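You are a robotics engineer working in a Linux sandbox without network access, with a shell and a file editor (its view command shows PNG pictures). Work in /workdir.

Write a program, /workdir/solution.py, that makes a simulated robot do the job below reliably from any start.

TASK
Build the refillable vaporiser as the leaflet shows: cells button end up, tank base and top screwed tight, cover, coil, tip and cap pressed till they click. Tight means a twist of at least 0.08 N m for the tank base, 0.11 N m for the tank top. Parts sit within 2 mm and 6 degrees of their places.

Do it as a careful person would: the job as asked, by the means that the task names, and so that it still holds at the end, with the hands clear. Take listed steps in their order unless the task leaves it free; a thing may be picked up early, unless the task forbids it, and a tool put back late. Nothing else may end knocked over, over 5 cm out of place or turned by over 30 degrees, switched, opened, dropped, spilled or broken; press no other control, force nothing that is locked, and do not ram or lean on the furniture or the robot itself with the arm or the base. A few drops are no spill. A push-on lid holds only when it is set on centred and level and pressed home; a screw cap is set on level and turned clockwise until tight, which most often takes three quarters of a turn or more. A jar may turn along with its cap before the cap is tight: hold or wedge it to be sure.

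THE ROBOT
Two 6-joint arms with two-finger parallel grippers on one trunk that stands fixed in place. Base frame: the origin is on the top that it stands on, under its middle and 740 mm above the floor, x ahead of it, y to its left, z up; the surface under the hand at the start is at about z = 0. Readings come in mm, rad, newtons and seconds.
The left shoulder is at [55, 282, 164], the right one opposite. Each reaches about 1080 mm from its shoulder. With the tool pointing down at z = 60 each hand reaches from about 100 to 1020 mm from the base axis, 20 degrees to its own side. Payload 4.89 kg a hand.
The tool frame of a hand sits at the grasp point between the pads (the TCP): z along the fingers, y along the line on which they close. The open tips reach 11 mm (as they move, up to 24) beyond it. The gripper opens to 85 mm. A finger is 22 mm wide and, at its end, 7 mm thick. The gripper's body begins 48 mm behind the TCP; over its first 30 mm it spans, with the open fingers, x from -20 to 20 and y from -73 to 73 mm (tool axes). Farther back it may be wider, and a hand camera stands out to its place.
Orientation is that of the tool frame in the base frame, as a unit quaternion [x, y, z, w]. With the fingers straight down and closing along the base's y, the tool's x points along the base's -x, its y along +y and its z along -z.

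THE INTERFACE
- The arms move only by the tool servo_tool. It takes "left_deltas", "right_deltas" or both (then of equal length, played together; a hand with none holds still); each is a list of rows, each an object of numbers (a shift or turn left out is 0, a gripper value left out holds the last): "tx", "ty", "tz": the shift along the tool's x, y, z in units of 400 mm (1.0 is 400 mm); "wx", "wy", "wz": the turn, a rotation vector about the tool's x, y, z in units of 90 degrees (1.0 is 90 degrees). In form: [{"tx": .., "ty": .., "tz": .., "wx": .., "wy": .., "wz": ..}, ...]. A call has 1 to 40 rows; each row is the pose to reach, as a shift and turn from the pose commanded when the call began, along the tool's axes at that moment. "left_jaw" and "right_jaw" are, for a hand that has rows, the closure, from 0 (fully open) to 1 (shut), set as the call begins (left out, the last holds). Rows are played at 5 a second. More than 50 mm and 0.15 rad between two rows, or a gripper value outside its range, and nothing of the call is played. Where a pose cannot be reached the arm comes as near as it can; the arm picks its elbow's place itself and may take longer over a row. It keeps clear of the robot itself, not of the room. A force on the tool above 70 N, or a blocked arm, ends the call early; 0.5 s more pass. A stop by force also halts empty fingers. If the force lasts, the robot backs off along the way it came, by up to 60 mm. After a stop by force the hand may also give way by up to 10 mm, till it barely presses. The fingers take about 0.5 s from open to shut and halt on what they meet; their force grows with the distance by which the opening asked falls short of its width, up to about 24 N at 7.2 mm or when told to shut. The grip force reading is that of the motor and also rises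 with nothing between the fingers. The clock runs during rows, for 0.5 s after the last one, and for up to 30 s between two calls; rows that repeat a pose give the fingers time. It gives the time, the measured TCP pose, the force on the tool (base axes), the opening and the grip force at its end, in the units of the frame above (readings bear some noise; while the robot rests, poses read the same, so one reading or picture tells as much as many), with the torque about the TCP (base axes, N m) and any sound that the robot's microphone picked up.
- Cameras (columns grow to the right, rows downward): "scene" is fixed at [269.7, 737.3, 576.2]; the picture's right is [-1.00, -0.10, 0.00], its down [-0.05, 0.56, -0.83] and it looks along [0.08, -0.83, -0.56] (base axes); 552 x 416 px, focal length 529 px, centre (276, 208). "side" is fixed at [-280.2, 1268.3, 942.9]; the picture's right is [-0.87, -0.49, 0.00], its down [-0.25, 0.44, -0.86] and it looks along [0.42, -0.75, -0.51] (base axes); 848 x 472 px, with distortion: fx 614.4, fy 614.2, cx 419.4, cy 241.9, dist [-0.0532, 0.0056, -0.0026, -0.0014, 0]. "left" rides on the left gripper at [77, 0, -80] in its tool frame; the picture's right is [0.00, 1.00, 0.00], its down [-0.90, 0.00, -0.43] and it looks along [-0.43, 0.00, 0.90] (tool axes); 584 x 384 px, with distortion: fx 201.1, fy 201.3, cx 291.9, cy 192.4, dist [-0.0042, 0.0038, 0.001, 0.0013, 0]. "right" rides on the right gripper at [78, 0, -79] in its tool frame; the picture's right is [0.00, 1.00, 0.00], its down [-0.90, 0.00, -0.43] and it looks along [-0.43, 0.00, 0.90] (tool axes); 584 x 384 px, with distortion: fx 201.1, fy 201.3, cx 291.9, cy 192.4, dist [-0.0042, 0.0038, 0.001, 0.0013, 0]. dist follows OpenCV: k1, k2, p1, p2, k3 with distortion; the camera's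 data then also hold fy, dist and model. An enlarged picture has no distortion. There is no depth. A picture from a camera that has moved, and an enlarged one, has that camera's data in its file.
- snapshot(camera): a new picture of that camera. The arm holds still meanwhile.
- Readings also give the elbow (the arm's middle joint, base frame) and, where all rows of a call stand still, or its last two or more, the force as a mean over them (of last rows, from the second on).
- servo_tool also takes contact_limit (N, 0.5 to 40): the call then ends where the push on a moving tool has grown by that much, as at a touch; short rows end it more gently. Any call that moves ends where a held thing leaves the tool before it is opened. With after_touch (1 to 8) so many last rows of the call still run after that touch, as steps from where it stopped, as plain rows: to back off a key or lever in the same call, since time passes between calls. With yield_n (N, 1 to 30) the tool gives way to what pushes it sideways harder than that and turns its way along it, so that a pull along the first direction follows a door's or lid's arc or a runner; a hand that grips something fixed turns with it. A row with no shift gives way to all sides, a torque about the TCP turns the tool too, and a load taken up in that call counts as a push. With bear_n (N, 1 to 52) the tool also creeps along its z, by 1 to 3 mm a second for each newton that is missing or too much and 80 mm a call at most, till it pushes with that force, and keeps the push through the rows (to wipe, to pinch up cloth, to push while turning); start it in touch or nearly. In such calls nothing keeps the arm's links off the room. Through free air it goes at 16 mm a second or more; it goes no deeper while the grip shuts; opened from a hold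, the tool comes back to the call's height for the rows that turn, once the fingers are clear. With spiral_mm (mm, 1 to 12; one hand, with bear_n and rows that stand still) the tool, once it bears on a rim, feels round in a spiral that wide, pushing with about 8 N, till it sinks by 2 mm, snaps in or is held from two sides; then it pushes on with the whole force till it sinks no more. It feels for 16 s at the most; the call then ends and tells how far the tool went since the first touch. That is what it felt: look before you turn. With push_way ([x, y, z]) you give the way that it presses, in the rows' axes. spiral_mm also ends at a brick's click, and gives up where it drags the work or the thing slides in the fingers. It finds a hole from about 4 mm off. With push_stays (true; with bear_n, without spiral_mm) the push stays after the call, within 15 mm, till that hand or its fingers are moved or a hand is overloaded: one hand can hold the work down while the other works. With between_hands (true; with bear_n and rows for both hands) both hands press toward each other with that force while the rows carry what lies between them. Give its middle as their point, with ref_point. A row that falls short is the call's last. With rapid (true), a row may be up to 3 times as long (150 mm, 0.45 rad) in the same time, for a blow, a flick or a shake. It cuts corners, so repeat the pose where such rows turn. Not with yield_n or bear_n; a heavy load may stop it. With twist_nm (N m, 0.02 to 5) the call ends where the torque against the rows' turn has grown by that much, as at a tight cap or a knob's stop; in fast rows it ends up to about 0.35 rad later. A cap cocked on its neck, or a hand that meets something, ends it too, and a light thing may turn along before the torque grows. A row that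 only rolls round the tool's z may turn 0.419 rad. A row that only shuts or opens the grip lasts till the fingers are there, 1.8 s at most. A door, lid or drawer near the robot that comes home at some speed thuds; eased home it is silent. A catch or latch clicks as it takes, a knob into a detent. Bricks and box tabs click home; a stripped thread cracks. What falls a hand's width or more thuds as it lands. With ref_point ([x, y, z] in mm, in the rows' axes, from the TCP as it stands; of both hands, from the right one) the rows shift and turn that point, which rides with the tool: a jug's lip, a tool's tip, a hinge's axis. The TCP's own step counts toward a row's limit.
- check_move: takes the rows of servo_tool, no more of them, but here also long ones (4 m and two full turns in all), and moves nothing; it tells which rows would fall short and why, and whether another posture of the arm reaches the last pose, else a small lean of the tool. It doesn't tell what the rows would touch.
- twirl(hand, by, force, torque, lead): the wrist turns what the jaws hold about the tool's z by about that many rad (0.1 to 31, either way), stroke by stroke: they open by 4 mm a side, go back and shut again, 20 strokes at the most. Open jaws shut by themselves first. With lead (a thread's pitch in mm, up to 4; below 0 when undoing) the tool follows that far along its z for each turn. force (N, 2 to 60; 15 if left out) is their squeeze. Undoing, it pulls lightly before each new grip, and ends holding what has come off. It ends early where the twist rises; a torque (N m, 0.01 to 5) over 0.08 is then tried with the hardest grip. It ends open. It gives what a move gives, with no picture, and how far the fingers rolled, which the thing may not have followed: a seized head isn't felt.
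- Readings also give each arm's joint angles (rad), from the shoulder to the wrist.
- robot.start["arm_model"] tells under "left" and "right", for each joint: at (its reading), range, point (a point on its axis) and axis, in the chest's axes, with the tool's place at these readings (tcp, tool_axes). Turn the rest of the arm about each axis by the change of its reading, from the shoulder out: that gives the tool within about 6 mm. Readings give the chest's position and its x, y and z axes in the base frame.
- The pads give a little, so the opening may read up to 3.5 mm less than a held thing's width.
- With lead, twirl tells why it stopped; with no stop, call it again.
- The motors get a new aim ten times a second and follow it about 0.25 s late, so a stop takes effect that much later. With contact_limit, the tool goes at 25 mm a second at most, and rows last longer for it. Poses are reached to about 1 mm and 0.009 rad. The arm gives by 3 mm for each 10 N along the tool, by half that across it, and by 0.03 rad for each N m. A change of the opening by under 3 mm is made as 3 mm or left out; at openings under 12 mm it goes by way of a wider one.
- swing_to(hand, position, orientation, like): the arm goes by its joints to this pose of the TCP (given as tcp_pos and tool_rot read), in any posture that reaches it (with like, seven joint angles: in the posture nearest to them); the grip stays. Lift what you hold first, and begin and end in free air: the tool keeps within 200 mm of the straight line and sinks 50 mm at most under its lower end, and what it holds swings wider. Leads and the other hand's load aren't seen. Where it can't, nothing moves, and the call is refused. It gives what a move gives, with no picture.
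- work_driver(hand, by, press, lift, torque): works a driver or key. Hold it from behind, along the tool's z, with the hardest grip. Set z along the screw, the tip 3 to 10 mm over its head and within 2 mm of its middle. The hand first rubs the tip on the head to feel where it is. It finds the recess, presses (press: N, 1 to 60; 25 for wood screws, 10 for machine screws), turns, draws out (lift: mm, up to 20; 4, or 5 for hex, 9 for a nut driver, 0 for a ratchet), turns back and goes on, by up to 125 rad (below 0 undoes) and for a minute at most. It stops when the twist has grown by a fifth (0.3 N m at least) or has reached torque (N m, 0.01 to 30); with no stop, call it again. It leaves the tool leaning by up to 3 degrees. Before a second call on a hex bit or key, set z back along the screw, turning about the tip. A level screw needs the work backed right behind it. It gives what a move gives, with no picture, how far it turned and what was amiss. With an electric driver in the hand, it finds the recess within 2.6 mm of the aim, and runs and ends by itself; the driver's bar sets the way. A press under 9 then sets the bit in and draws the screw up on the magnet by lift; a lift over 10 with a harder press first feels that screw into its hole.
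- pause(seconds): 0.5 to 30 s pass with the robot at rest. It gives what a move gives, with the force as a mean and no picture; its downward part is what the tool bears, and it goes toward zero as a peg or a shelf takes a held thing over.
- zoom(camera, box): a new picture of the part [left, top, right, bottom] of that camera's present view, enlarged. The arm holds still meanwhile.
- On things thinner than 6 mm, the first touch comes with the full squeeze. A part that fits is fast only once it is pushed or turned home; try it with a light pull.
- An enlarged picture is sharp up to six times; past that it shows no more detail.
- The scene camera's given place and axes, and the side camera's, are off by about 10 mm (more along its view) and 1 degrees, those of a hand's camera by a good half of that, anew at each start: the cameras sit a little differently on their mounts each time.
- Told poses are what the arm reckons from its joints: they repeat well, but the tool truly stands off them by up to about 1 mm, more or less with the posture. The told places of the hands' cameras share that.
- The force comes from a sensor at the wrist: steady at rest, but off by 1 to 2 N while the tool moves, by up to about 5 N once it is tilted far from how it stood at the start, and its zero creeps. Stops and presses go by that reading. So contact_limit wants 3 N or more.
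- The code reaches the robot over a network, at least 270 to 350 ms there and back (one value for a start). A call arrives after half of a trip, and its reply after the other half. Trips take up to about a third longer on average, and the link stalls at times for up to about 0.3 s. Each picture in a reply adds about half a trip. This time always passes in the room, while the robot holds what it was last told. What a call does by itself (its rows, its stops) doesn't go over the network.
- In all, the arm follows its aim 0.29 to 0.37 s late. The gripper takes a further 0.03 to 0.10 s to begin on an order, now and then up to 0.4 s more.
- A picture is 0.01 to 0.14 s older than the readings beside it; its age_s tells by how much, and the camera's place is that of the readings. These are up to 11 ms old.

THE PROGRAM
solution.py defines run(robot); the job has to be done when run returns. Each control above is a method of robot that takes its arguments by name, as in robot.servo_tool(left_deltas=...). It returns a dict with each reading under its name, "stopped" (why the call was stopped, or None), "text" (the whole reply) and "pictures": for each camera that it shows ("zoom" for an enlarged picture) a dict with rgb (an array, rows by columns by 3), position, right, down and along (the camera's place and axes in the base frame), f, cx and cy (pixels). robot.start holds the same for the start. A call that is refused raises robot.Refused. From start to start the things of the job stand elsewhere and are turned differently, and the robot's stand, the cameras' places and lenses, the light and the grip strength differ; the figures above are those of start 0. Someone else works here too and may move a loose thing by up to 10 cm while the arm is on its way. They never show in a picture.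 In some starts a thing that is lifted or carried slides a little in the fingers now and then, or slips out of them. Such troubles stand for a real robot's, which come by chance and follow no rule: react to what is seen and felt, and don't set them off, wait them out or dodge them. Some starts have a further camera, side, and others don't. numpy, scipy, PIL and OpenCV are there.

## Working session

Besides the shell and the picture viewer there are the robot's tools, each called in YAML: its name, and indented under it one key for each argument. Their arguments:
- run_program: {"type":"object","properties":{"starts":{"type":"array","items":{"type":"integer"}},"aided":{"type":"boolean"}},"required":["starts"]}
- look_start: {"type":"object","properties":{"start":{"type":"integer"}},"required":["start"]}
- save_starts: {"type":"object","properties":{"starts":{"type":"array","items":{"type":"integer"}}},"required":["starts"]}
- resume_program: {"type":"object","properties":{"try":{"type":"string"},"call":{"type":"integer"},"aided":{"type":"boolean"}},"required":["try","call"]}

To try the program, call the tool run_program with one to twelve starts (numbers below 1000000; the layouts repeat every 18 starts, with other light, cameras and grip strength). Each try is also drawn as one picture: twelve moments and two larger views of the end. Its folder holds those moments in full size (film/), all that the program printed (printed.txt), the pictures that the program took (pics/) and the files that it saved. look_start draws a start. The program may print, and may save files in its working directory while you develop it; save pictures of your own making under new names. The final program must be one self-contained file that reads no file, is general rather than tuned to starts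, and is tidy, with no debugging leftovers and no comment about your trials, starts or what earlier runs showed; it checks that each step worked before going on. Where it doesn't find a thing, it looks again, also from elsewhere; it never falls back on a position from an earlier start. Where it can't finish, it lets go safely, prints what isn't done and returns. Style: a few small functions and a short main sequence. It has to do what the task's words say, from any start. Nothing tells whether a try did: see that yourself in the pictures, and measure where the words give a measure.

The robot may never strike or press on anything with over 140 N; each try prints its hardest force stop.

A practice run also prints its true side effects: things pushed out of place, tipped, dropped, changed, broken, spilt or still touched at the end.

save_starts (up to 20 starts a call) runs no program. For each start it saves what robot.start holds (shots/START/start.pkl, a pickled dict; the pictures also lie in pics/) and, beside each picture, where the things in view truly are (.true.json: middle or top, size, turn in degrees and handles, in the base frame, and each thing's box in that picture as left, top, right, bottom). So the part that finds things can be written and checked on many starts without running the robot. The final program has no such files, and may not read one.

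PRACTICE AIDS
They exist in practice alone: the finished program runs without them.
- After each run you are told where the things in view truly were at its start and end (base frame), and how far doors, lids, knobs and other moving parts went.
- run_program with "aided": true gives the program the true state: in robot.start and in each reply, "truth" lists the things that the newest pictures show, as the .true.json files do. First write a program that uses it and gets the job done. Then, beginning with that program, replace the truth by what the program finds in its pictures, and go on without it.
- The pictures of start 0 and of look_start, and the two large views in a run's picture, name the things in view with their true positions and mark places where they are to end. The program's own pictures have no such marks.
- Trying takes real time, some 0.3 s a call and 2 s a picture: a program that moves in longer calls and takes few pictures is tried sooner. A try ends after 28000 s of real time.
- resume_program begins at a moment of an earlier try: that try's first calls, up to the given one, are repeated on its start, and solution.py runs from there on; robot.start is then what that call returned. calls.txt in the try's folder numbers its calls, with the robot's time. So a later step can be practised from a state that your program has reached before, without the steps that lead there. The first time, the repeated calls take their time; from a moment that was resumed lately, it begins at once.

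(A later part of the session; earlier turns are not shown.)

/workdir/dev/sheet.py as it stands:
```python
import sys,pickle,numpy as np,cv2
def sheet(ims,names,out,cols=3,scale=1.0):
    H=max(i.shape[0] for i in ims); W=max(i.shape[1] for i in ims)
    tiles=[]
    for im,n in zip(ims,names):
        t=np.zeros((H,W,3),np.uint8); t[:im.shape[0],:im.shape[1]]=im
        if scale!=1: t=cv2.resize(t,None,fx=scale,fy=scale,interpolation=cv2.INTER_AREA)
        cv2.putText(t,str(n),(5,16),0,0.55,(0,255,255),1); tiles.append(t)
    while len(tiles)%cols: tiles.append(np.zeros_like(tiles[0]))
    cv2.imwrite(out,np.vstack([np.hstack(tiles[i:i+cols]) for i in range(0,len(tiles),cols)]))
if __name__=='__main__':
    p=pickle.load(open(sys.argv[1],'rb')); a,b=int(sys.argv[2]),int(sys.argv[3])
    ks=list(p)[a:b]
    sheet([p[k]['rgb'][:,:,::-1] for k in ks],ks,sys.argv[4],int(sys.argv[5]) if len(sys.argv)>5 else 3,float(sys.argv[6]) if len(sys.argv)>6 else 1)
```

```bash
cd /workdir; cat dev/q1.py dev/lib.py dev/p2.py dev/ed.py dev/tail.py dev/show.sh dev/sb.sh; ls runs | tail -30
```

```text
exec(open('/workdir/dev/c7.py').read())
import time
def state(run,nb,name):
    b,L,V,views=resurvey(run,-1,nb); M=pickle.load(open(f'/workdir/runs/{run}/meta.pkl','rb'))
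    b.parts[0].place=[m for m in M if m.get('fit')=='sight_seat'][-1]['result']
    p=next(q for q in b.parts if q.name==name); m=[m for m in M if m.get('fit')=='sight_hold'][-2]; p.place=m['guess']
    tool=[x for x in M if x.get('n')==m['views'][0]][0]['tool']; L.other.joints=PARKED
    return b,L,p,tool
if __name__=='__main__':
  for run,nb,name in(('043_start38',9,'drip tip'),('043_start52',5,'coil')):
    b,L,p,tool=state(run,nb,name); g=Grasp(p,tool,p.width,-70*DEG); L.grasp=g; top=p.top(); p.place=None; b.rebuild()
    L.tool=L.aim=raised_over(tool,g.opening,top); L.joints=joints_for(L.tool,1); L.opening=p.width; print(run,g.hold[:3,3])
    for spot in free_spots(b,p)[:6]:
        poses=[p.resting(spot,heading(yaw,g.pitch)@g.hold[:3,:3])@inv(g.hold) for yaw in circle(16)]
        gaps=room_to_descend(L,poses,g.opening,2*p.size,p.outposts(g.hold)); k=np.argmax(handiness(L,poses,gaps)); T=poses[k]; j=joints_for(shifted(T,30*Z),1)
        t=time.time(); r=j is not None and L.route(j,L.opening) is not None
        print(spot,np.sort(gaps)[-5:],T[:3,3],j,None if j is None else L.gaps(j[None],L.opening,L.load()),r,round(time.time()-t,1),[joints_for(shifted(T,h*Z),1) is not None for h in(60,100,140,200)])
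import glob,pickle,sys
exec(''.join(open(f).read() for f in sorted(glob.glob('/workdir/src/*.py'))))
np.set_printoptions(precision=2, suppress=True, linewidth=200)
class FakeHand:
    def __init__(s,d): s.tool,s.mount,s.opening,s.name=d['tool'],d['mount'],d['opening'],d['hand']
def load(run):
    P=pickle.load(open(f'/workdir/runs/{run}/pics.pkl','rb')); V={}
    for k,d in P.items():
        v=View(d,FakeHand(d)); v.items=d.get('items'); v.key=k; V[int(k.split('_')[0])]=v
    return V
def overlay(view,items,scale=2):
    im=cv2.resize(view.rgb[:,:,::-1],None,fx=scale,fy=scale,interpolation=cv2.INTER_CUBIC)
    for pieces,T in items:
        for q in view.trace(pieces,inv(view.camera)@T)[1]:
            cv2.circle(im,tuple(np.round((q+.5)*scale-.5).astype(int).tolist()),1,(255,0,255),-1)
    return im
def profile(views,T,rmax,z0,z1,res=.1):
    """edge energy of circles (r,z) about T's axis: geometric mean over views"""
    rs=np.arange(0,rmax,res); zs=np.arange(z0,z1,res); a=circle(90); out=[]
    for v in views:
        m=np.zeros((len(zs),len(rs)))
        for i,z in enumerate(zs):
            P=np.stack([rs[:,None]*np.cos(a),rs[:,None]*np.sin(a),np.full((len(rs),len(a)),z)],-1)
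            px=v.project(carry(T,P)); n=unit(np.roll(px,-1,1)-np.roll(px,1,1))[...,::-1]*(1,-1)
            g=norm(v.colours(px+n*.7,1.0)-v.colours(px-n*.7,1.0),axis=-1); t=norm(v.colours(px+n[...,::-1]*(.7,-.7),1.0)-v.colours(px-n[...,::-1]*(.7,-.7),1.0),axis=-1)
            m[i]=(np.maximum(g-2*t,0)/(g+4)*v.shows(px)).mean(1)
        out.append(m)
    m=np.mean(out,0)
    pk=(m==ndimage.maximum_filter(m,7))&(m>.08)
    L=sorted([(round(zs[i],1),round(rs[j],1),round(m[i,j],2)) for i,j in zip(*np.nonzero(pk)) if rs[j]>1.5],key=lambda t:-t[2])[:24]
    return m,sorted(L)
class R0:
    start={'text':'','pictures':{n:dict(rgb=np.zeros((384,584,3)),f=201.1,cx=292,cy=192) for n in('left','right')}}
for n in('left','right'):
    R0.start.update({n+'_tcp_pos':[400,0,300],n+'_tool_rot':[0,1,0,0],n+'_contact_force':[0,0,0],n+'_torque':[0,0,0],n+'_gripper_width':85,n+'_gripper_force':0})
def fake():
    b=Bench(make_kit()); b.rebuild(); L,R=Hand(R0,'left',b),Hand(R0,'right',b); L.other,R.other=R,L; L.joints=ASIDE; R.joints=PARKED; return b,L,R
import json
RUNS=sorted(glob.glob('/workdir/runs/019_*')+glob.glob('/workdir/runs/020_*'))
def dataset(k):
    b,L,R=fake(); R.joints=ASIDE; run=RUNS[k]; P=pickle.load(open(run+'/pics.pkl','rb')); out={}
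    for key,d in P.items():
        L.tool=d['tool']; L.opening=d['opening']; L.joints=joints_for(L.tool,1,False)
        v=View(d,L); v.key=key; out.setdefault(key.split('_')[1].split()[0],[]).append(v)
    T={}
    for t in json.load(open(run+'/truth.json')):
        if not any(norm(vec(*t['centre'])-u['centre'])<4 for u in T.get(t['name'],[])): T.setdefault(t['name'],[]).append(t)
    return b,L,R,out,T
TRUTH_NAME = {'body': 'vaporiser body', 'first cell': 'battery cell', 'second cell': 'battery cell', 'cover': 'cell cover', 'coil': 'heating coil', 'tube': 'tank tube'}
def truth_of(T,p): return T[TRUTH_NAME.get(p.name,p.name)][-1 if p.name=='second cell' else 0]
def scene(k):
    b,L,R=fake(); d=pickle.load(open(f'/workdir/dev/scene{k}.pkl','rb')); b.parts=make_kit(); vars(b).update(d['bench']); b.level=0; L.mount=d['mount']
    for p in b.parts: p.place=d['places'][p.name]
    return b,L,R
def loadrun(name):
    d=glob.glob(f'/workdir/runs/{name}*')[0]; M=pickle.load(open(d+'/meta.pkl','rb')); b,L,R=fake(); V={}
    fits=[m for m in M if 'fit' in m]; L.mount=fits[0]['mount'] if fits else NOMINAL_MOUNT
    files=sorted(glob.glob(d+'/pics/*_zoom.png'),key=lambda f:int(f.split('/')[-1].split('_')[0]))
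    class Lazy(dict):
        def __missing__(s,n):
            m=metas[n]; L.tool,L.opening,L.joints,R.joints=m['tool'],m['opening'],m['joints'],m['other']
            v=View(dict(m,rgb=cv2.imread(files[V.ns.index(n)])[:,:,::-1]),L); v.n=n; s[n]=v; return v
    metas={m['n']:m for m in M if 'n' in m}; V=Lazy(); V.ns=sorted(metas)
    assert len(files)==len(V.ns),(len(files),len(V.ns))
    b.tint=table_tint([V[n] for n in V.ns[:20]])
    return b,L,V,fits
def built(upto):
    body,*parts=make_kit()
    for p in parts[:upto]: body.absorb(p)
    return body
def part_named(n): return next(p for p in make_kit() if p.name==n)
exec(open('/workdir/dev/lib.py').read())
import time
for k in map(int,sys.argv[1:]):
    b,L,R=scene(k); t0=time.time(); out=[]; body=b.parts[0]
    st=pickle.load(open(f'/workdir/shots/{k}/start.pkl','rb')); b0=Bench(make_kit()); b0.rebuild(); R0.start=st; l,r=Hand(R0,'left',b0),Hand(R0,'right',b0); l.other,r.other=r,l
    for h in (l,r): h.joints=joints_for(shifted(h.tool,max(360-h.tool[2,3],0)*Z),h.side,False)
    pass
    b.rebuild([body]); w=workable(L,body.place,4)
    for p in list(b.parts):
        if p is body and w: continue
        try:
            for i in range(4):
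                b.rebuild([p]); lookouts(L,carry(p.place,p.middle),0); g=choose_grasp(L,p,False)
                if g.for_building: break
                T=landing(L,g); p.place=T@g.hold; out.append("%s %s %.0f>%.0f"%(p.name.split()[-1],p.place[:2,3].round().astype(int).tolist(),np.degrees(np.arcsin(-g.tool[2,0])),g.pitch/DEG))
                if p is body: break
            if p is not body:
                S=seat_pose(L,body,p)
                if p.twist: out.append('roll %.1f %.1f'%free_roll(L,S))
        except Setback as e: out.append('FAIL '+str(e))
        if p is not body: body.absorb(p); b.parts.remove(p)
    print(k,round(time.time()-t0),' | '.join(out),flush=True)
def sub(f,a,b):
    f='/workdir/src/'+f; s=open(f).read(); assert s.count(a)==1,(f,s.count(a),a); open(f,'w').write(s.replace(a,b))
def func(f,name,new):
    import re
    f='/workdir/src/'+f; s=open(f).read()
    m=re.search(r'^def '+name+r'\(.*?(?=\n\n\n|\Z)',s,re.S|re.M); assert m,name
    open(f,'w').write(s[:m.start()]+new.strip('\n')+s[m.end():]+('' if s[m.end():] else '\n'))


# ======================= dev logging
import pickle, time, functools, traceback
np.set_printoptions(precision=2, suppress=True, linewidth=200)
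LOG = open('log.txt', 'w'); META = []; KEPT = [0]; STATE = {}
def log(*a): print(*a, file=LOG, flush=True)
_print = print
def print(*a, **k):
    _print(*a, **k)
    if 'file' not in k: log('PRINT', *a)
def keep(name, view, items=()):
    im = view.rgb[:, :, ::-1].copy()
    for pieces, T in items:
        for q in view.trace(pieces, inv(view.camera) @ T)[1]:
            x, y = np.round(q).astype(int)
            if 0 <= x < im.shape[1] and 0 <= y < im.shape[0]: im[y, x] = (255, 0, 255)
    cv2.imwrite(f'k{KEPT[0]:03d}_{name}_{view.n}.jpg'.replace(' ', '_'), im, [1, 90]); KEPT[0] += 1
    return KEPT[0] - 1
def extra(reply):
    return ' | '.join(l for l in reply['text'].split('\n') if not re.match(r'^(t:|left_|right_|chest|head pan|(left|right) joints allow|truth)', l))
class Logged:
    def __init__(s, robot): s.r = robot; s.start = robot.start; s.Refused = robot.Refused; s.n = 0; s.truth = {}; s.h = 'left'; s.note(robot.start)
    def note(s, r):
        for t in r.get('truth') or []: s.truth.setdefault(t['name'], []).append((s.n, t))
    def __getattr__(s, name):
        def call(**k):
            try: r = getattr(s.r, name)(**k)
            except s.Refused as e: log('   REFUSED', name, e); raise
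            s.n += 1; s.note(r)
            if name in ('zoom', 'snapshot'): return r
            if name == 'check_move': log(f'   #{s.n} check_move', r['text'][:150].replace('\n', ' ')); return r
            h = k.get('hand') or ('left' if 'left_deltas' in k else 'right' if 'right_deltas' in k else s.h); s.h = h
            opts = ' '.join(f"{a.split('_')[-1] if a.endswith('jaw') else a.split('_')[0]}={85 * (1 - b) if a.endswith('jaw') else b:.3g}" for a, b in k.items() if not a.endswith('deltas') and not isinstance(b, str))
            f = lambda v: ' '.join(f'{x:g}' for x in v)
            log(f"   #{s.n} t{r['t']:.0f} {h[0]}{len(k.get(h + '_deltas', []))} {opts} p {f(r[h + '_tcp_pos'])} F {f(r[h + '_contact_force'])} Tz {r[h + '_torque'][2]} w {r[h + '_gripper_width']} {r[h + '_gripper_force']} {re.sub(r'[(].*?[)]: |the force on the tool |; the commanded pose[^|]*', '', extra(r).replace("hand out of reach, approached as far as the arm can", "SHORT"))[:130]}")
            return r
        return call
_vi = View.__init__
def _view_init(s, picture, hand):
    _vi(s, picture, hand); s.n = hand.robot.n
    META.append(dict(n=s.n, f=s.focal, cx=s.centre[0] + .5, cy=s.centre[1] + .5, tool=s.tool, opening=s.opening, joints=hand.joints, other=hand.other.joints))
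View.__init__ = _view_init
def brief(T): return 'None' if T is None else f"{T[:3, 3].round(1)} yaw {np.degrees(yaw_of(T[:3, 0])):.1f} z{T[:3, 2].round(3).tolist()}"
TN = {'body': 'vaporiser body', 'first cell': 'battery cell', 'second cell': 'battery cell', 'cover': 'cell cover', 'coil': 'heating coil', 'tube': 'tank tube'}
def versus(part, T):
    seen = STATE['robot'].truth.get(TN.get(part.name, part.name))
    if not seen or T is None: return ''
    c = carry(T, part.middle if part.name != 'body' else 38 * Z); n = seen[-1][0]
    t = min((t for m, t in seen if m == n), key=lambda t: norm(vec(*t['centre']) - c))
    return f"(vs truth@{n} {(c - t['centre']).round(1)} tilt {t.get('tilt')} yaw {t.get('yaw')})"
def wrap(name, after=None):
    f = globals()[name]
    @functools.wraps(f)
    def g(*a, **k):
        STATE['in'] = STATE.get('in', []) + [name]; t0 = time.process_time()
        if after is None: log(name.upper(), *[x.name for x in a if isinstance(x, Part)], f'cpu {t0:.0f}')
        try: r = f(*a, **k)
        finally: STATE['in'] = STATE['in'][:-1]
        if after: after(r, *a, **k)
        return r
    globals()[name] = g
def _identify(r, views, part, spots, reach):
    if STATE['in'][-1] in ('measure', 'find_parts'): log(f'  identify {part.name} {r[0][1]:.2f}', brief(r[0][0]), versus(part, r[0][0])); META.append(dict(identify=STATE['in'][-1], part=part.name, built=len(part.pieces), views=[v.n for v in views], spots=spots, result=r[0], truth=STATE['robot'].truth.get(TN.get(part.name, part.name), [])[-2:]))
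def _fit(r, views, part, guess, leeway, *a, **k):
    where = STATE['in'][-1]
    if where == 'measure': STATE.setdefault('fits', []).append(r)
    elif where != 'calibrate':
        ks = [keep(where + '_' + part.name, v, [(part.pieces, r[0])]) for v in views]
        d = r[0] @ pose(part.middle) - guess @ pose(part.middle)
        if where == 'sight_hold': d = inv(views[0].tool) @ d
        log(f'  fit k{ks} {where} {part.name} borne {r[1]:.2f} moved {d[:3, 3].round(2)} {np.degrees(norm(rotation_vector(r[0][:3, :3] @ guess[:3, :3].T))):.1f}deg ->', brief(r[0]), versus(part, r[0]))
        META.append(dict(fit=where, part=part.name, built=len(part.pieces), views=[v.n for v in views], guess=guess, result=r[0], borne=r[1], mount=views[0].hand.mount))
def _measure(T, views, part, point):
    fits = STATE.pop('fits', []); ks = [keep('inspect_' + part.name, v, [(part.pieces, T)] * (T is not None)) for v in views]
    log(f'  measure k{ks} {part.name}', ' '.join(f'{np.degrees(np.arccos(np.clip(S[2, 2], -1, 1))):.0f}:{b:.2f}' for S, b in fits), brief(T), versus(part, T))
wrap('measure', _measure); wrap('identify', _identify); wrap('fit', _fit)
wrap('search', lambda r, views, part, *a, **k: STATE['in'][-1] != 'identify' and log(f"  search {STATE['in'][-1]} {part.name} {r[1]:.2f} off {(r[0] - a[0])[:3, 3].round(1)} n {views[0].n}"))
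wrap('calibrate', lambda r, hand, *a: log('  calibrate', brief(r[0]), r[1], 'mount', hand.mount[:3, 3]))
wrap('check_hold', lambda r, hand: log(f'  slide {r:.1f}'))
wrap('choose_grasp', lambda g, *a, **k: log(f'  grasp building={g.for_building} pitch {np.degrees(np.arcsin(-g.tool[2, 0])):.0f}>{g.pitch / DEG:.0f} w {g.width:.1f} at {g.tool[:3, 3].round(1)} yaw {np.degrees(yaw_of(g.tool[:3, 1])) - 90:.0f}'))
for name in DEV_WRAPPED: wrap(name)
_run = run
def run(robot):
    STATE['robot'] = robot = Logged(robot)
    try: _run(robot)
    except Exception: log(traceback.format_exc()); raise
    finally: pickle.dump(META, open('meta.pkl', 'wb')); log('END cpu', time.process_time())
#!/bin/bash
# dev/show.sh RUN FROM TO : condensed log between call numbers
awk -v a=$2 -v b=$3 '{ if (match($0,/^   #[0-9]+/)) n=substr($1,2)+0; if (n>=a && n<=b) print }' /workdir/runs/$1/log.txt | grep -v -E '^(SIGHT_HOLD|CHECK_HOLD|SIGHT_SEAT|FASTEN|LAY)|^STILL' | sed -E 's/\(left hand\).*asked.*//; s/ cpu [0-9]+//; s/ z\[0.0, 0.0, 1.0\]//; s/ +/ /g; s/stopped in row [0-9]+ \(left hand\)://; s/ Tz -?0.0[0-4]?( |$)/ /' | cut -c1-170
#!/bin/bash
# setbacks with call numbers
awk '{ if (match($0,/^   #[0-9]+/)) n=substr($1,2)+0; if ($0 ~ /PRINT|REFUSED|thud|crack|out of reach|left the tool/) print n": "substr($0,1,150) }' /workdir/runs/$1/log.txt | sed -E 's/ +/ /g'
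028_start7
029_start7
030_start7
033_start8
035_start8
036_start8
037_start10
037_start13
037_start15
037_start17
038_start13
038_start3
038_start6
038_start8
039_start3
040_start3
041_start39
041_start42
041_start46
041_start48
041_start49
041_start50
042_start39
043_start38
043_start43
043_start45
043_start47
043_start51
043_start52
043_start53
```

```bash
cd /workdir; dev/sb.sh 043_start38 | head -20; echo; dev/sb.sh 043_start52 | head; echo; dev/sb.sh 043_start53; echo; dev/sb.sh 043_start43; dev/sb.sh 043_start51; dev/sb.sh 043_start45; dev/sb.sh 043_start47; cat dev/c7.py
```

```text
472: PRINT Setback: the left arm finds no free way
473: PRINT Setback: the left arm finds no free way
474: PRINT Setback: the left arm finds no free way
475: PRINT Setback: the left arm finds no free way
476: PRINT Setback: the left arm finds no free way
477: PRINT Setback: the left arm finds no free way
477: PRINT Setback: the left arm finds no free way
477: PRINT Setback: the left arm finds no free way
477: PRINT Setback: the left arm finds no free way
477: PRINT Setback: the left arm finds no free way
477: PRINT Setback: the left arm finds no free way
477: PRINT Setback: the left arm finds no free way
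477: PRINT Setback: the left arm finds no free way
477: PRINT Setback: the left arm finds no free way
477: PRINT Setback: the left arm finds no free way
477: PRINT Setback: the left arm finds no free way
477: PRINT Setback: the left arm finds no free way
477: PRINT Setback: the left arm finds no free way
477: PRINT Setback: the left arm finds no free way
477: PRINT Setback: the left arm finds no free way

358: PRINT Setback: there is no room to set the coil down
359: PRINT Setback: there is no room to set the coil down
360: PRINT Setback: there is no room to set the coil down
361: PRINT Setback: there is no room to set the coil down
362: PRINT Setback: there is no room to set the coil down
363: PRINT Setback: there is no room to set the coil down
363: PRINT Setback: there is no room to set the coil down
363: PRINT Setback: there is no room to set the coil down
363: PRINT Setback: there is no room to set the coil down
363: PRINT Setback: there is no room to set the coil down

372: #372 t736 l4 p 367.5 72.8 62.9 F 0.2 -0.4 0.3 Tz -0.01 w 19.6 0.0 hardest press of base, trunk or arm so far: 77 N | stops so far: 1 | stopped in 
372: PRINT Setback: the tube has slipped out
559: PRINT Setback: the fingers met something on their way to the drip tip
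610: PRINT Setback: the fingers met something on their way to the drip tip
661: PRINT Setback: the fingers met something on their way to the drip tip
712: PRINT Setback: the fingers met something on their way to the drip tip
763: PRINT Setback: the fingers met something on their way to the drip tip
867: #867 t1732 l2 jaw=18 p 337.8 19.9 26.4 F -1 -0.8 1.4 Tz 0.0 w 18.5 2.5 hardest press of base, trunk or arm so far: 77 N | stops so far: 1 | stopped
886: PRINT The vaporiser is built.

291: PRINT Setback: the left arm finds no free way
298: PRINT Setback: the left arm finds no free way
402: PRINT Setback: the seal ring is not home
428: PRINT Setback: the seal ring is not home
693: PRINT The vaporiser is built.
469: PRINT Setback: the left arm finds no free way
537: PRINT The vaporiser is built.
398: PRINT Setback: the seal ring is not home
424: PRINT Setback: the seal ring is not home
489: PRINT Setback: the seal ring is not home
554: PRINT Setback: the seal ring is not home
823: PRINT The vaporiser is built.
193: #193 t388 l26 p 291.4 -44.3 143.8 F 1.1 1.8 -1.8 Tz 0.01 w 21.2 0.1 heard: thud | stopped in row 21 the held thing left the tool
193: PRINT Setback: the left arm fell short: stopped in row 21 (left hand): the held thing left the tool; the commanded pose is now the measured one
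664: PRINT The vaporiser is built.
exec(open('/workdir/dev/lib.py').read())
def resurvey(run,which,nbuilt):
    b,L,V,F=loadrun(run); M=pickle.load(open(f'/workdir/runs/{run}/meta.pkl','rb'))
    ids=[m for m in M if m.get('identify')=='find_parts']; groups={}
    for m in ids: groups.setdefault(tuple(m['views']),[]).append(m)
    ns,ms=list(groups.items())[which]; views=[V[n] for n in ns]
    body,*parts=make_kit()
    for p in parts[:nbuilt]: body.absorb(p)
    b.parts=[body]+parts[nbuilt:]
    for p in b.parts:
        m=[m for m in ms if m['part']==p.name]; p.place=m[0]['result'][0] if m and m[0]['result'][1]>.06 else None
    chart_room(b,views); chart_clutter(b,views); b.level=0; L.joints=ASIDE
    return b,L,V,views
def heightmap(b):
    H=np.zeros((200,330))
    for x,y,z in b.clutter:
        i,j=int((x+120)/4),int((y+700)/4)
        if 0<=i<200 and 0<=j<330: H[i,j]=max(H[i,j],z+15)
    im=cv2.applyColorMap(np.uint8(np.clip(H*1.8,0,255)),cv2.COLORMAP_TURBO); im[H==0]=255
    for p in b.parts:
        if p.place is not None:
            for x,y,z in p.outposts(p.place): im[int((x+120)/4),int((y+700)/4)]=0
    return cv2.resize(im[::-1,::-1],None,fx=3,fy=3,interpolation=0)
if __name__=='__main__':
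    b,L,V,views=resurvey('025_start6',2,2); a=heightmap(b)
    n0=len(b.clutter); b.clutter=b.clutter[~(table_behind([V[344],V[346]],b.clutter)>.5)]; print(n0,len(b.clutter))
    cv2.imwrite('/tmp/a.png',np.vstack([a[100:520],heightmap(b)[100:520]]))
```

```bash
cd /workdir; grep -n "hardest press" runs/043_start53/log.txt | head -3 | cut -c1-400; grep -l "hardest press" runs/04*/log.txt; dev/show.sh 043_start53 300 375 | grep -v "jaw=85\|identify\|fit k" | head -120
```

```text
398:   #291 t591 l14 contact=3 p 438.4 254.6 37.5 F 0.2 -1.3 -1.5 Tz 0.03 w 11.9 34.2 the left forearm leant on something, up to 80 N | hardest press of base, trunk or arm so far: 77 N | stops so far: 1 | stopped in 
399:   #292 t592 l2 jaw=24 p 438.5 254.7 37.6 F 0.1 -1.3 -1.5 Tz 0.05 w 24.5 0.2 hardest press of base, trunk or arm so far: 77 N | stops so far: 1
400:   #293 t594 l6  p 438.1 287.2 63.1 F 0.1 -1.2 -1.5 Tz 0.04 w 24.5 0.2 hardest press of base, trunk or arm so far: 77 N | stops so far: 1
runs/043_start53/log.txt
 #300 check_move every row is in reach
 grasp building=True pitch -0>0 w 12.0 at [438.7 234.3 37.5] yaw -45
TAKE
 #301 t613 l5 jaw=24 p 438.4 233.8 65.6 F 0 0.3 0.7 w 23.4 0.1 hardest press of base, trunk or arm so far: 77 N | stops so far: 1
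 #303 t616 l6 contact=5 p 439 234 37.2 F 0.4 0 0.5 w 23.4 0.1 hardest press of base, trunk or arm so far: 77 N | stops so far: 1
 #306 t619 l2 jaw=3 p 438.9 234 37.2 F 0.4 0.1 0.7 w 11.9 34.4 hardest press of base, trunk or arm so far: 77 N | stops so far: 1
 #307 t621 l4 p 438.1 233.9 66.2 F 0.3 0 -0.3 w 11.9 34.9 hardest press of base, trunk or arm so far: 77 N | stops so far: 1
 #308 t625 l13 p 227.7 76.6 153.9 F -0.1 0.1 0.8 w 11.9 34.2 hardest press of base, trunk or arm so far: 77 N | stops so far: 1
 slide 0.3
SLIP_IN coil
 #311 t628 l2 p 227.7 76.6 153.9 F -0.1 0.3 0.7 w 11.9 34.3 hardest press of base, trunk or arm so far: 77 N | stops so far: 1
 #312 t631 l13 contact=4 p 227.6 76.6 130.7 F -0.2 0 1.7 w 11.9 35.0 hardest press of base, trunk or arm so far: 77 N | stops so far: 1 | stopped in row 12 changed by as 
 #313 t632 l2 jaw=24 p 227.5 76.6 130.6 F -0.1 0.2 0.8 w 23.4 0.0 hardest press of base, trunk or arm so far: 77 N | stops so far: 1
TAMP body coil
 #314 t634 l3 p 227.3 75.7 155.2 F 0.1 -0.1 0 w 23.4 0.0 hardest press of base, trunk or arm so far: 77 N | stops so far: 1
 #315 t635 l2 jaw=0 p 227.3 75.7 155.1 F 0.3 -0.2 0.1 w 0.0 37.8 hardest press of base, trunk or arm so far: 77 N | stops so far: 1
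 #316 t637 l2 p 228.5 76.7 155.1 F 0.2 -0.1 0.3 w 0.0 37.6 hardest press of base, trunk or arm so far: 77 N | stops so far: 1
 #317 t639 l9 contact=4 p 228.2 76.2 144.8 F 0.1 -0.3 2.2 w 0.0 36.9 hardest press of base, trunk or arm so far: 77 N | stops so far: 1 | stopped in row 8 changed by as m
 #318 t642 l8 bear=12 p 228.5 75.9 144.6 F -0.5 1.1 11.7 w 0.0 36.9 hardest press of base, trunk or arm so far: 77 N | stops so far: 1
 #319 t644 l8 bear=20 p 228.4 75.7 144.3 F -0.6 2.3 19.7 w 0.0 36.7 hardest press of base, trunk or arm so far: 77 N | stops so far: 1
 #320 t647 l8 bear=30 p 228.8 75.9 143.2 F -2.5 2.9 29.6 w 0.0 37.4 heard: snap | hardest press of base, trunk or arm so far: 77 N | stops so far: 1
 #321 t648 l2 p 228.4 76.3 143.4 F -0.2 0.5 3.7 w 0.0 36.9 hardest press of base, trunk or arm so far: 77 N | stops so far: 1
 #322 t650 l2 p 226.2 76.4 154.3 F 0.5 -0.4 -0.2 w 0.0 37.9 hardest press of base, trunk or arm so far: 77 N | stops so far: 1
 #323 t651 l3 p 225.8 76.9 178.6 F 0.3 -0.1 0.1 w 0.0 38.0 hardest press of base, trunk or arm so far: 77 N | stops so far: 1
 #324 t653 l5 jaw=45 p 258.4 7.3 261 F -0.2 0.2 0.2 w 45.5 0.1 hardest press of base, trunk or arm so far: 77 N | stops so far: 1
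 search sight_seat body 0.64 off [-0.3 0. 0. ] n 325
 grasp building=True pitch -0>0 w 28.8 at [ 284.2 -131.2 37.3] yaw -105
INSPECT seal ring
 #326 t658 l10 jaw=45 p 257.8 -202.1 158.5 F -0.1 0.1 0.6 w 45.5 0.1 hardest press of base, trunk or arm so far: 77 N | stops so far: 1
 #328 t661 l6 jaw=45 p 284.1 -101.9 132.3 F -0.3 -0.8 0.1 w 45.5 0.0 hardest press of base, trunk or arm so far: 77 N | stops so far: 1
 measure k[92, 93] seal ring 0:0.50 0:0.32 [ 284.1 -131.6 14. ] yaw 0.0 (vs truth@329 [ 0.1 -0.6 -0.2] tilt 0 yaw -90.0)
 #330 check_move every row is in reach
 grasp building=True pitch -0>0 w 28.8 at [ 284.1 -131.6 37.3] yaw -120
TAKE
 #331 t665 l5 jaw=40.8 p 283.7 -131.9 57.2 F 0 -0.4 0.3 w 40.2 0.0 hardest press of base, trunk or arm so far: 77 N | stops so far: 1
 search still_there seal ring 0.54 off [ 0.4 0.6 -0.3] n 332
 #333 t667 l5 contact=5 p 283.6 -131.2 37.1 F 0.4 0 0.7 w 40.2 0.0 hardest press of base, trunk or arm so far: 77 N | stops so far: 1
 #336 t670 l2 jaw=27.3 p 283.8 -131.3 37.4 F 1.2 -0.4 1.2 w 28.3 3.2 hardest press of base, trunk or arm so far: 77 N | stops so far: 1
 #337 t672 l4 p 283.5 -131.8 57 F 0 -0.5 0 w 28.3 2.8 hardest press of base, trunk or arm so far: 77 N | stops so far: 1
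 #338 t676 l16 p 228.1 76.5 156.3 F -0.1 -0.2 0.4 w 28.3 2.3 hardest press of base, trunk or arm so far: 77 N | stops so far: 1
 slide 0.6
 #341 t681 l12 p 227.4 76.9 125.1 F 0.4 -0.6 0.7 w 28.3 2.4 hardest press of base, trunk or arm so far: 77 N | stops so far: 1
 #342 t683 l2 jaw=40.8 p 227.4 76.8 125.1 F 0.3 -0.2 0.6 w 41.3 0.0 hardest press of base, trunk or arm so far: 77 N | stops so far: 1
TAMP body seal ring
 #343 t684 l2 p 227.5 76.8 138.1 F 0.3 0 0.2 w 41.3 0.1 hardest press of base, trunk or arm so far: 77 N | stops so far: 1
 #344 t686 l2 jaw=17 p 227.5 76.8 138.1 F 0.4 -0.1 0.3 w 17.1 0.0 hardest press of base, trunk or arm so far: 77 N | stops so far: 1
 #345 t687 l2 p 227.5 76.8 138.1 F 0.2 -0.2 0.3 w 17.1 0.0 hardest press of base, trunk or arm so far: 77 N | stops so far: 1
 #346 t690 l9 contact=4 p 227.5 76.5 126.7 F 0.2 0 1.6 w 17.1 0.1 hardest press of base, trunk or arm so far: 77 N | stops so far: 1 | stopped in row 8 changed by as much
 #347 t692 l8 bear=10 p 227.8 76.2 126.6 F -1.5 1.5 9 w 17.1 0.4 hardest press of base, trunk or arm so far: 77 N | stops so far: 1
 #348 t695 l8 bear=20 p 228 75.8 126.3 F -2.7 2.8 19.4 w 17.1 1.2 hardest press of base, trunk or arm so far: 77 N | stops so far: 1
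 #349 t696 l2 p 227.6 76.4 126.6 F 0.5 0.7 3.2 w 17.1 0.3 hardest press of base, trunk or arm so far: 77 N | stops so far: 1
 #350 t698 l2 p 227.3 77.3 137.4 F 0.2 0 -0.3 w 17.1 0.0 hardest press of base, trunk or arm so far: 77 N | stops so far: 1
 #351 t701 l14 p 227.3 77.2 137.6 F 0.3 -0.5 0.5 w 17.1 0.0 hardest press of base, trunk or arm so far: 77 N | stops so far: 1
 #352 t704 l9 contact=4 p 227 77.2 126.7 F 0.3 0.1 1.3 w 17.1 0.1 hardest press of base, trunk or arm so far: 77 N | stops so far: 1 | stopped in row 8 changed by as much
 #353 t706 l8 bear=10 p 227.9 76.5 126.4 F -1.8 -1.4 11 w 17.1 0.4 hardest press of base, trunk or arm so far: 77 N | stops so far: 1
 #354 t709 l8 bear=20 p 227.9 76.2 126.2 F -1.3 0.7 18.9 w 17.5 2.4 hardest press of base, trunk or arm so far: 77 N | stops so far: 1
 #355 t710 l2 p 227.4 77 126.7 F -0.2 0.8 3.1 w 16.8 0.1 hardest press of base, trunk or arm so far: 77 N | stops so far: 1
 #356 t711 l2 p 226.6 77.4 137.8 F -0.1 0.1 -0.1 w 17.1 0.0 hardest press of base, trunk or arm so far: 77 N | stops so far: 1
 #357 t713 l3 p 226.5 77.7 162 F 0.2 -0.1 -0.1 w 17.1 0.0 hardest press of base, trunk or arm so far: 77 N | stops so far: 1
SEEN_OFF seal ring
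 search seen_off seal ring 0.28 off [ 0.8 -0.8 0.2] n 358
 #359 t716 l6 jaw=45 p 296 108.3 261.7 F -0.4 -0.6 0.5 w 45.1 0.1 hardest press of base, trunk or arm so far: 77 N | stops so far: 1
 search sight_seat body 0.68 off [ 0.4 -0.4 0. ] n 360
 grasp building=True pitch -0>0 w 28.0 at [367.3 73.2 35.9] yaw 30
INSPECT tube
 #361 t721 l9 jaw=45 p 435.4 105.8 155.6 F -0.1 -0.4 0.6 w 45.1 0.2 hardest press of base, trunk or arm so far: 77 N | stops so far: 1
 #363 t724 l9 jaw=45 p 346.8 53.6 130.2 F 0.5 -0.2 0.2 w 45.1 0.1 hardest press of base, trunk or arm so far: 77 N | stops so far: 1
 measure k[103, 104] tube 0:0.63 [367.6 72.7 0. ] yaw 0.0 (vs truth@364 [ 0.6 -0.3 0. ] tilt 0 yaw 57.0)
 #365 check_move every row is in reach
 grasp building=True pitch -0>0 w 28.0 at [367.6 72.7 35.9] yaw 30
TAKE
 #366 t727 l4 jaw=40 p 367.8 73.1 62.9 F 0.1 0 0.5 w 39.9 0.1 hardest press of base, trunk or arm so far: 77 N | stops so far: 1
 #368 t730 l6 contact=5 p 367.7 72.7 35.6 F 0.4 -0.2 0.6 w 39.9 0.0 hardest press of base, trunk or arm so far: 77 N | stops so far: 1
 #371 t734 l2 jaw=19 p 367.7 72.7 35.7 F 0.3 0.1 1 w 28.0 46.4 hardest press of base, trunk or arm so far: 77 N | stops so far: 1
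 #372 t736 l4 p 367.5 72.8 62.9 F 0.2 -0.4 0.3 w 19.6 0.0 hardest press of base, trunk or arm so far: 77 N | stops so far: 1 | stopped in row 4 the held thing left the to
PRINT Setback: the tube has slipped out
RECOVER body
 #373 t737 l2 jaw=40 p 367.5 72.7 62.9 F 0.3 -0.1 0.2 w 40.2 0.1 hardest press of base, trunk or arm so far: 77 N | stops so far: 1
 #374 t739 l4 p 367.8 72.9 102.9 F -0.4 -0.3 0.2 w 40.2 0.1 hardest press of base, trunk or arm so far: 77 N | stops so far: 1
FIND_PARTS
```

```bash
cd /workdir; dev/show.sh 043_start38 455 477 | grep -v "jaw=85\|identify\|fit k" | head -60
```

```text
 #455 t909 l11 jaw=45 p 288.6 40.3 270.3 F 0.7 -0.9 -0.8 w 45.6 0.0 
 #457 t912 l6 jaw=45 p 254.5 136.8 242.4 F -0.4 -1.1 -0.6 w 45.6 0.0 
 measure k[123, 124] body 0:0.75 0:0.53 0:0.32 0:0.52 0:0.22 0:0.19 [268.5 112.2 0. ] yaw -76.1 (vs truth@458 [0.5 0.2 0. ] tilt 0 yaw -76.0)
 #459 t926 l6 jaw=45 p 290.2 14 269.9 F 0.3 -0.1 -0.1 w 45.6 0.1 
 search sight_seat body 0.65 off [0.3 0.3 0. ] n 460
 grasp building=False pitch 20>-70 w 15.0 at [369.2 149.3 27. ] yaw -121
INSPECT drip tip
 #461 t932 l7 jaw=45 p 341.7 69.4 142.3 F -0.7 -0.8 -0.6 w 45.6 0.2 
 #463 t934 l6 jaw=45 p 369.8 168.3 115.5 F 0.1 -0.4 -0.3 w 45.6 0.0 
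 measure k[127, 128] drip tip 90:0.88 90:0.88 90:0.41 90:0.88 0:0.23 90:0.25 90:0.36 90:0.28 [358.4 132.3 7.5] yaw 57.6 z[0.536, 0.844, 0.0] (vs truth@464 [ 0.3 0.5 -0.5]
 #465 check_move every row is in reach
 grasp building=False pitch 20>-70 w 15.0 at [369.2 149.3 27. ] yaw -122
TAKE
 #466 t940 l5 jaw=27 p 376.4 160.6 54.7 F -0.2 0.3 -0.2 w 27.6 0.1 
 #468 t942 l7 contact=5 p 368.9 149 27.1 F 0.4 -0.2 0 w 27.6 0.0 
 #471 t945 l2 jaw=6 p 368.8 149.1 27.1 F 0.4 -0.3 -0.1 w 14.8 28.8 
 #472 t947 l5 p 377 160.7 54.3 F -0.4 -0.3 -0.6 w 14.8 28.1 
PUT_DOWN
PRINT Setback: the left arm finds no free way
RECOVER body
 #473 t958 l4 p 377.1 161 94.4 F -0.7 0.5 -1.6 w 14.8 28.7 
PUT_DOWN
PRINT Setback: the left arm finds no free way
RECOVER body
 #474 t969 l4 p 376.9 160.6 134.1 F 0.1 0.1 -0.6 w 14.8 28.7 
PUT_DOWN
PRINT Setback: the left arm finds no free way
RECOVER body
 #475 t978 l4 p 376.8 160 174.4 F 0.1 0.4 -0.1 w 14.8 28.5 
PUT_DOWN
PRINT Setback: the left arm finds no free way
RECOVER body
 #476 t987 l4 p 376.7 160.3 214.4 F 0.3 0.4 -0.7 w 14.8 28.9 
PUT_DOWN
PRINT Setback: the left arm finds no free way
RECOVER body
 #477 t995 l4 p 376.8 160.2 254.3 F 0 0.2 -0.9 w 14.8 28.2 
PUT_DOWN
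PRINT Setback: the left arm finds no free way
RECOVER body
PUT_DOWN
PRINT Setback: the left arm finds no free way
RECOVER body
PUT_DOWN
PRINT Setback: the left arm finds no free way
RECOVER body
PUT_DOWN
PRINT Setback: the left arm finds no free way
RECOVER body
PUT_DOWN
PRINT Setback: the left arm finds no free way
RECOVER body
PUT_DOWN
PRINT Setback: the left arm finds no free way
RECOVER body
PUT_DOWN
PRINT Setback: the left arm finds no free way
RECOVER body
PUT_DOWN
PRINT Setback: the left arm finds no free way
```

```bash
cd /workdir; dev/show.sh 043_start53 262 300 | grep -v "jaw=85\|identify\|fit k" | sed 's/hardest press of base.*stops so far: 1//' | head -70; ls runs/043_start53 | head -30; grep -n "^ *291\b" runs/043_start53/calls.txt | cut -c1-600; cat dev/pic.py
```

```text
 #263 t531 l2 p 227.1 76.3 140.3 F -0.2 -0.2 0.8 w 30.4 46.0 
 #264 t534 l15 contact=4 p 226.8 76.4 111.3 F 0.1 0.4 1.7 w 30.4 46.9 stopped in row 14 changed by as much as was asked
 #265 t536 l2 jaw=42.6 p 226.8 76.3 111.2 F 0 0.1 1.2 w 43.0 0.1 
TAMP body air ring
 #266 t537 l3 p 227.2 77.4 127.7 F 0 0 -0.4 w 43.0 0.0 
 #267 t539 l2 jaw=26.5 p 227.2 77.3 127.7 F 0 0 -0.2 w 25.9 0.0 
 #268 t540 l2 p 226.9 76.3 127.7 F -0.2 0.2 0.1 w 25.9 0.0 
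 #269 t543 l9 contact=4 p 227 76 116.7 F 0.1 0.1 1.1 w 25.9 0.2 stopped in row 8 changed by as much as was asked
 #270 t545 l8 bear=9 p 227.1 76.2 116.4 F -1.7 -1.6 8.9 w 25.9 0.4 
 #271 t547 l2 p 227.1 76.1 116.7 F 0 -0.2 1.5 w 25.9 0.1 
 #272 t548 l2 p 227.1 77.5 128 F 0.1 0.2 -0.3 w 25.9 0.2 
 #273 t550 l3 p 227.6 78.2 153.3 F 0.1 -0.3 0.3 w 25.9 0.0 
 #274 t552 l6 jaw=45 p 200.5 6.4 245.6 F 0.3 0 0.1 w 45.1 0.1 
 search sight_seat body 0.74 off [ 0. -0.3 0. ] n 275
 grasp building=False pitch 35>-55 w 12.0 at [181.5 -25.3 25.2] yaw 90
INSPECT coil
 #276 t562 l28 jaw=45 p 188.1 63.2 149 F 0 -0.6 0.8 w 45.1 0.1 
 #278 t564 l6 jaw=45 p 188.5 -40.3 122.8 F -0.4 0.2 0.5 w 45.1 0.1 
 measure k[71, 72] coil 90:0.72 90:0.72 90:0.47 0:0.27 [180.9 1.9 6. ] yaw -86.6 z[0.059, -0.998, 0.0] (vs truth@279 [ 0.7 -0.6 0. ] tilt 90 yaw -119.0)
 #280 check_move every row is in reach
 grasp building=False pitch 35>-55 w 12.0 at [182.5 -25. 25.2] yaw -267
TAKE
 #281 t569 l7 jaw=24 p 183.6 -48.1 51.4 F 0 -0.3 -0.3 w 24.1 0.0 
 #283 t572 l7 contact=5 p 182.4 -25.4 26.3 F -0.3 -1 1.1 w 24.1 0.0 
 #286 t575 l2 jaw=3 p 182.5 -25 26.6 F -0.1 0.3 3.6 w 11.9 34.6 
 #287 t577 l5 p 183.7 -47.6 50.5 F 0.1 -0.3 -0.7 w 11.9 34.1 
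PUT_DOWN
 #288 t584 l27 p 439.7 261 56.2 F 0.1 -1.4 -1.2 Tz 0.06 w 11.9 34.8 
 slide 0.7
 #290 t587 l7 contact=4 p 439.5 260.8 34 F 0 -1.2 -0.8 Tz 0.08 w 11.9 34.1 
 #291 t591 l14 contact=3 p 438.4 254.6 37.5 F 0.2 -1.3 -1.5 w 11.9 34.2 the left forearm leant on something, up to 80 N | hardest press of base, trunk or arm so far: 77 N
 #292 t592 l2 jaw=24 p 438.5 254.7 37.6 F 0.1 -1.3 -1.5 Tz 0.05 w 24.5 0.2 
 #293 t594 l6 p 438.1 287.2 63.1 F 0.1 -1.2 -1.5 w 24.5 0.2 
 #294 t602 l31 jaw=45 p 258.7 7.4 244.6 F 0.2 -0.1 0.1 w 45.5 0.0 
 search sight_seat body 0.65 off [0.3 0. 0. ] n 295
 grasp building=True pitch 0>0 w 12.0 at [438.4 234.3 37.5] yaw -45
INSPECT coil
 #296 t607 l12 jaw=45 p 486.3 176 156.3 F 0.5 -0.7 0.2 w 45.5 0.1 
 #298 t610 l6 jaw=45 p 413.9 249.3 130.1 F 0.3 -0.3 0.5 w 45.5 0.1 
 measure k[81, 82] coil 0:0.71 [438.7 234.3 0. ] yaw 0.0 (vs truth@299 [ 0.7 0.3 -0.5] tilt 0 yaw 92.0)
 #300 check_move every row is in reach
 grasp building=True pitch -0>0 w 12.0 at [438.7 234.3 37.5] yaw -45
TAKE
calls.txt
film
film.png
k000_inspect_body_65.jpg
k001_inspect_body_67.jpg
k002_sight_seat_body_69.jpg
k003_sight_seat_body_69.jpg
k004_inspect_first_cell_71.jpg
k005_inspect_first_cell_73.jpg
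k006_still_there_first_cell_76.jpg
k007_still_there_first_cell_78.jpg
k008_sight_hold_first_cell_79.jpg
k009_sight_hold_first_cell_79.jpg
k010_still_there_body_83.jpg
k011_sight_hold_first_cell_84.jpg
k012_sight_hold_first_cell_84.jpg
k013_sight_seat_body_97.jpg
k014_sight_seat_body_97.jpg
k015_inspect_second_cell_99.jpg
k016_inspect_second_cell_101.jpg
k017_still_there_second_cell_104.jpg
k018_still_there_second_cell_106.jpg
k019_sight_hold_second_cell_107.jpg
k020_sight_hold_second_cell_107.jpg
k021_still_there_body_111.jpg
k022_sight_hold_second_cell_112.jpg
k023_sight_hold_second_cell_112.jpg
k024_sight_seat_body_125.jpg
k025_sight_seat_body_125.jpg
k026_inspect_cover_127.jpg
291:291 590.7 s servo_tool
import sys,glob,pickle,cv2
sys.path.insert(0,'/workdir/dev')
from sheet import sheet
ims=[];names=[]
for a in sys.argv[4:]:
    run,ns=a.split(':'); d=glob.glob(f'/workdir/runs/{run}')[0]; M=pickle.load(open(d+'/meta.pkl','rb'))
    order=sorted(m['n'] for m in M if 'n' in m); files=sorted(glob.glob(d+'/pics/*_zoom.png'),key=lambda f:int(f.split('/')[-1].split('_')[0]))
    for n in ns.split(','): ims.append(cv2.imread(files[order.index(int(n))])); names.append(run+' '+n)
sheet(ims,names,sys.argv[1],int(sys.argv[2]),float(sys.argv[3]))
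```

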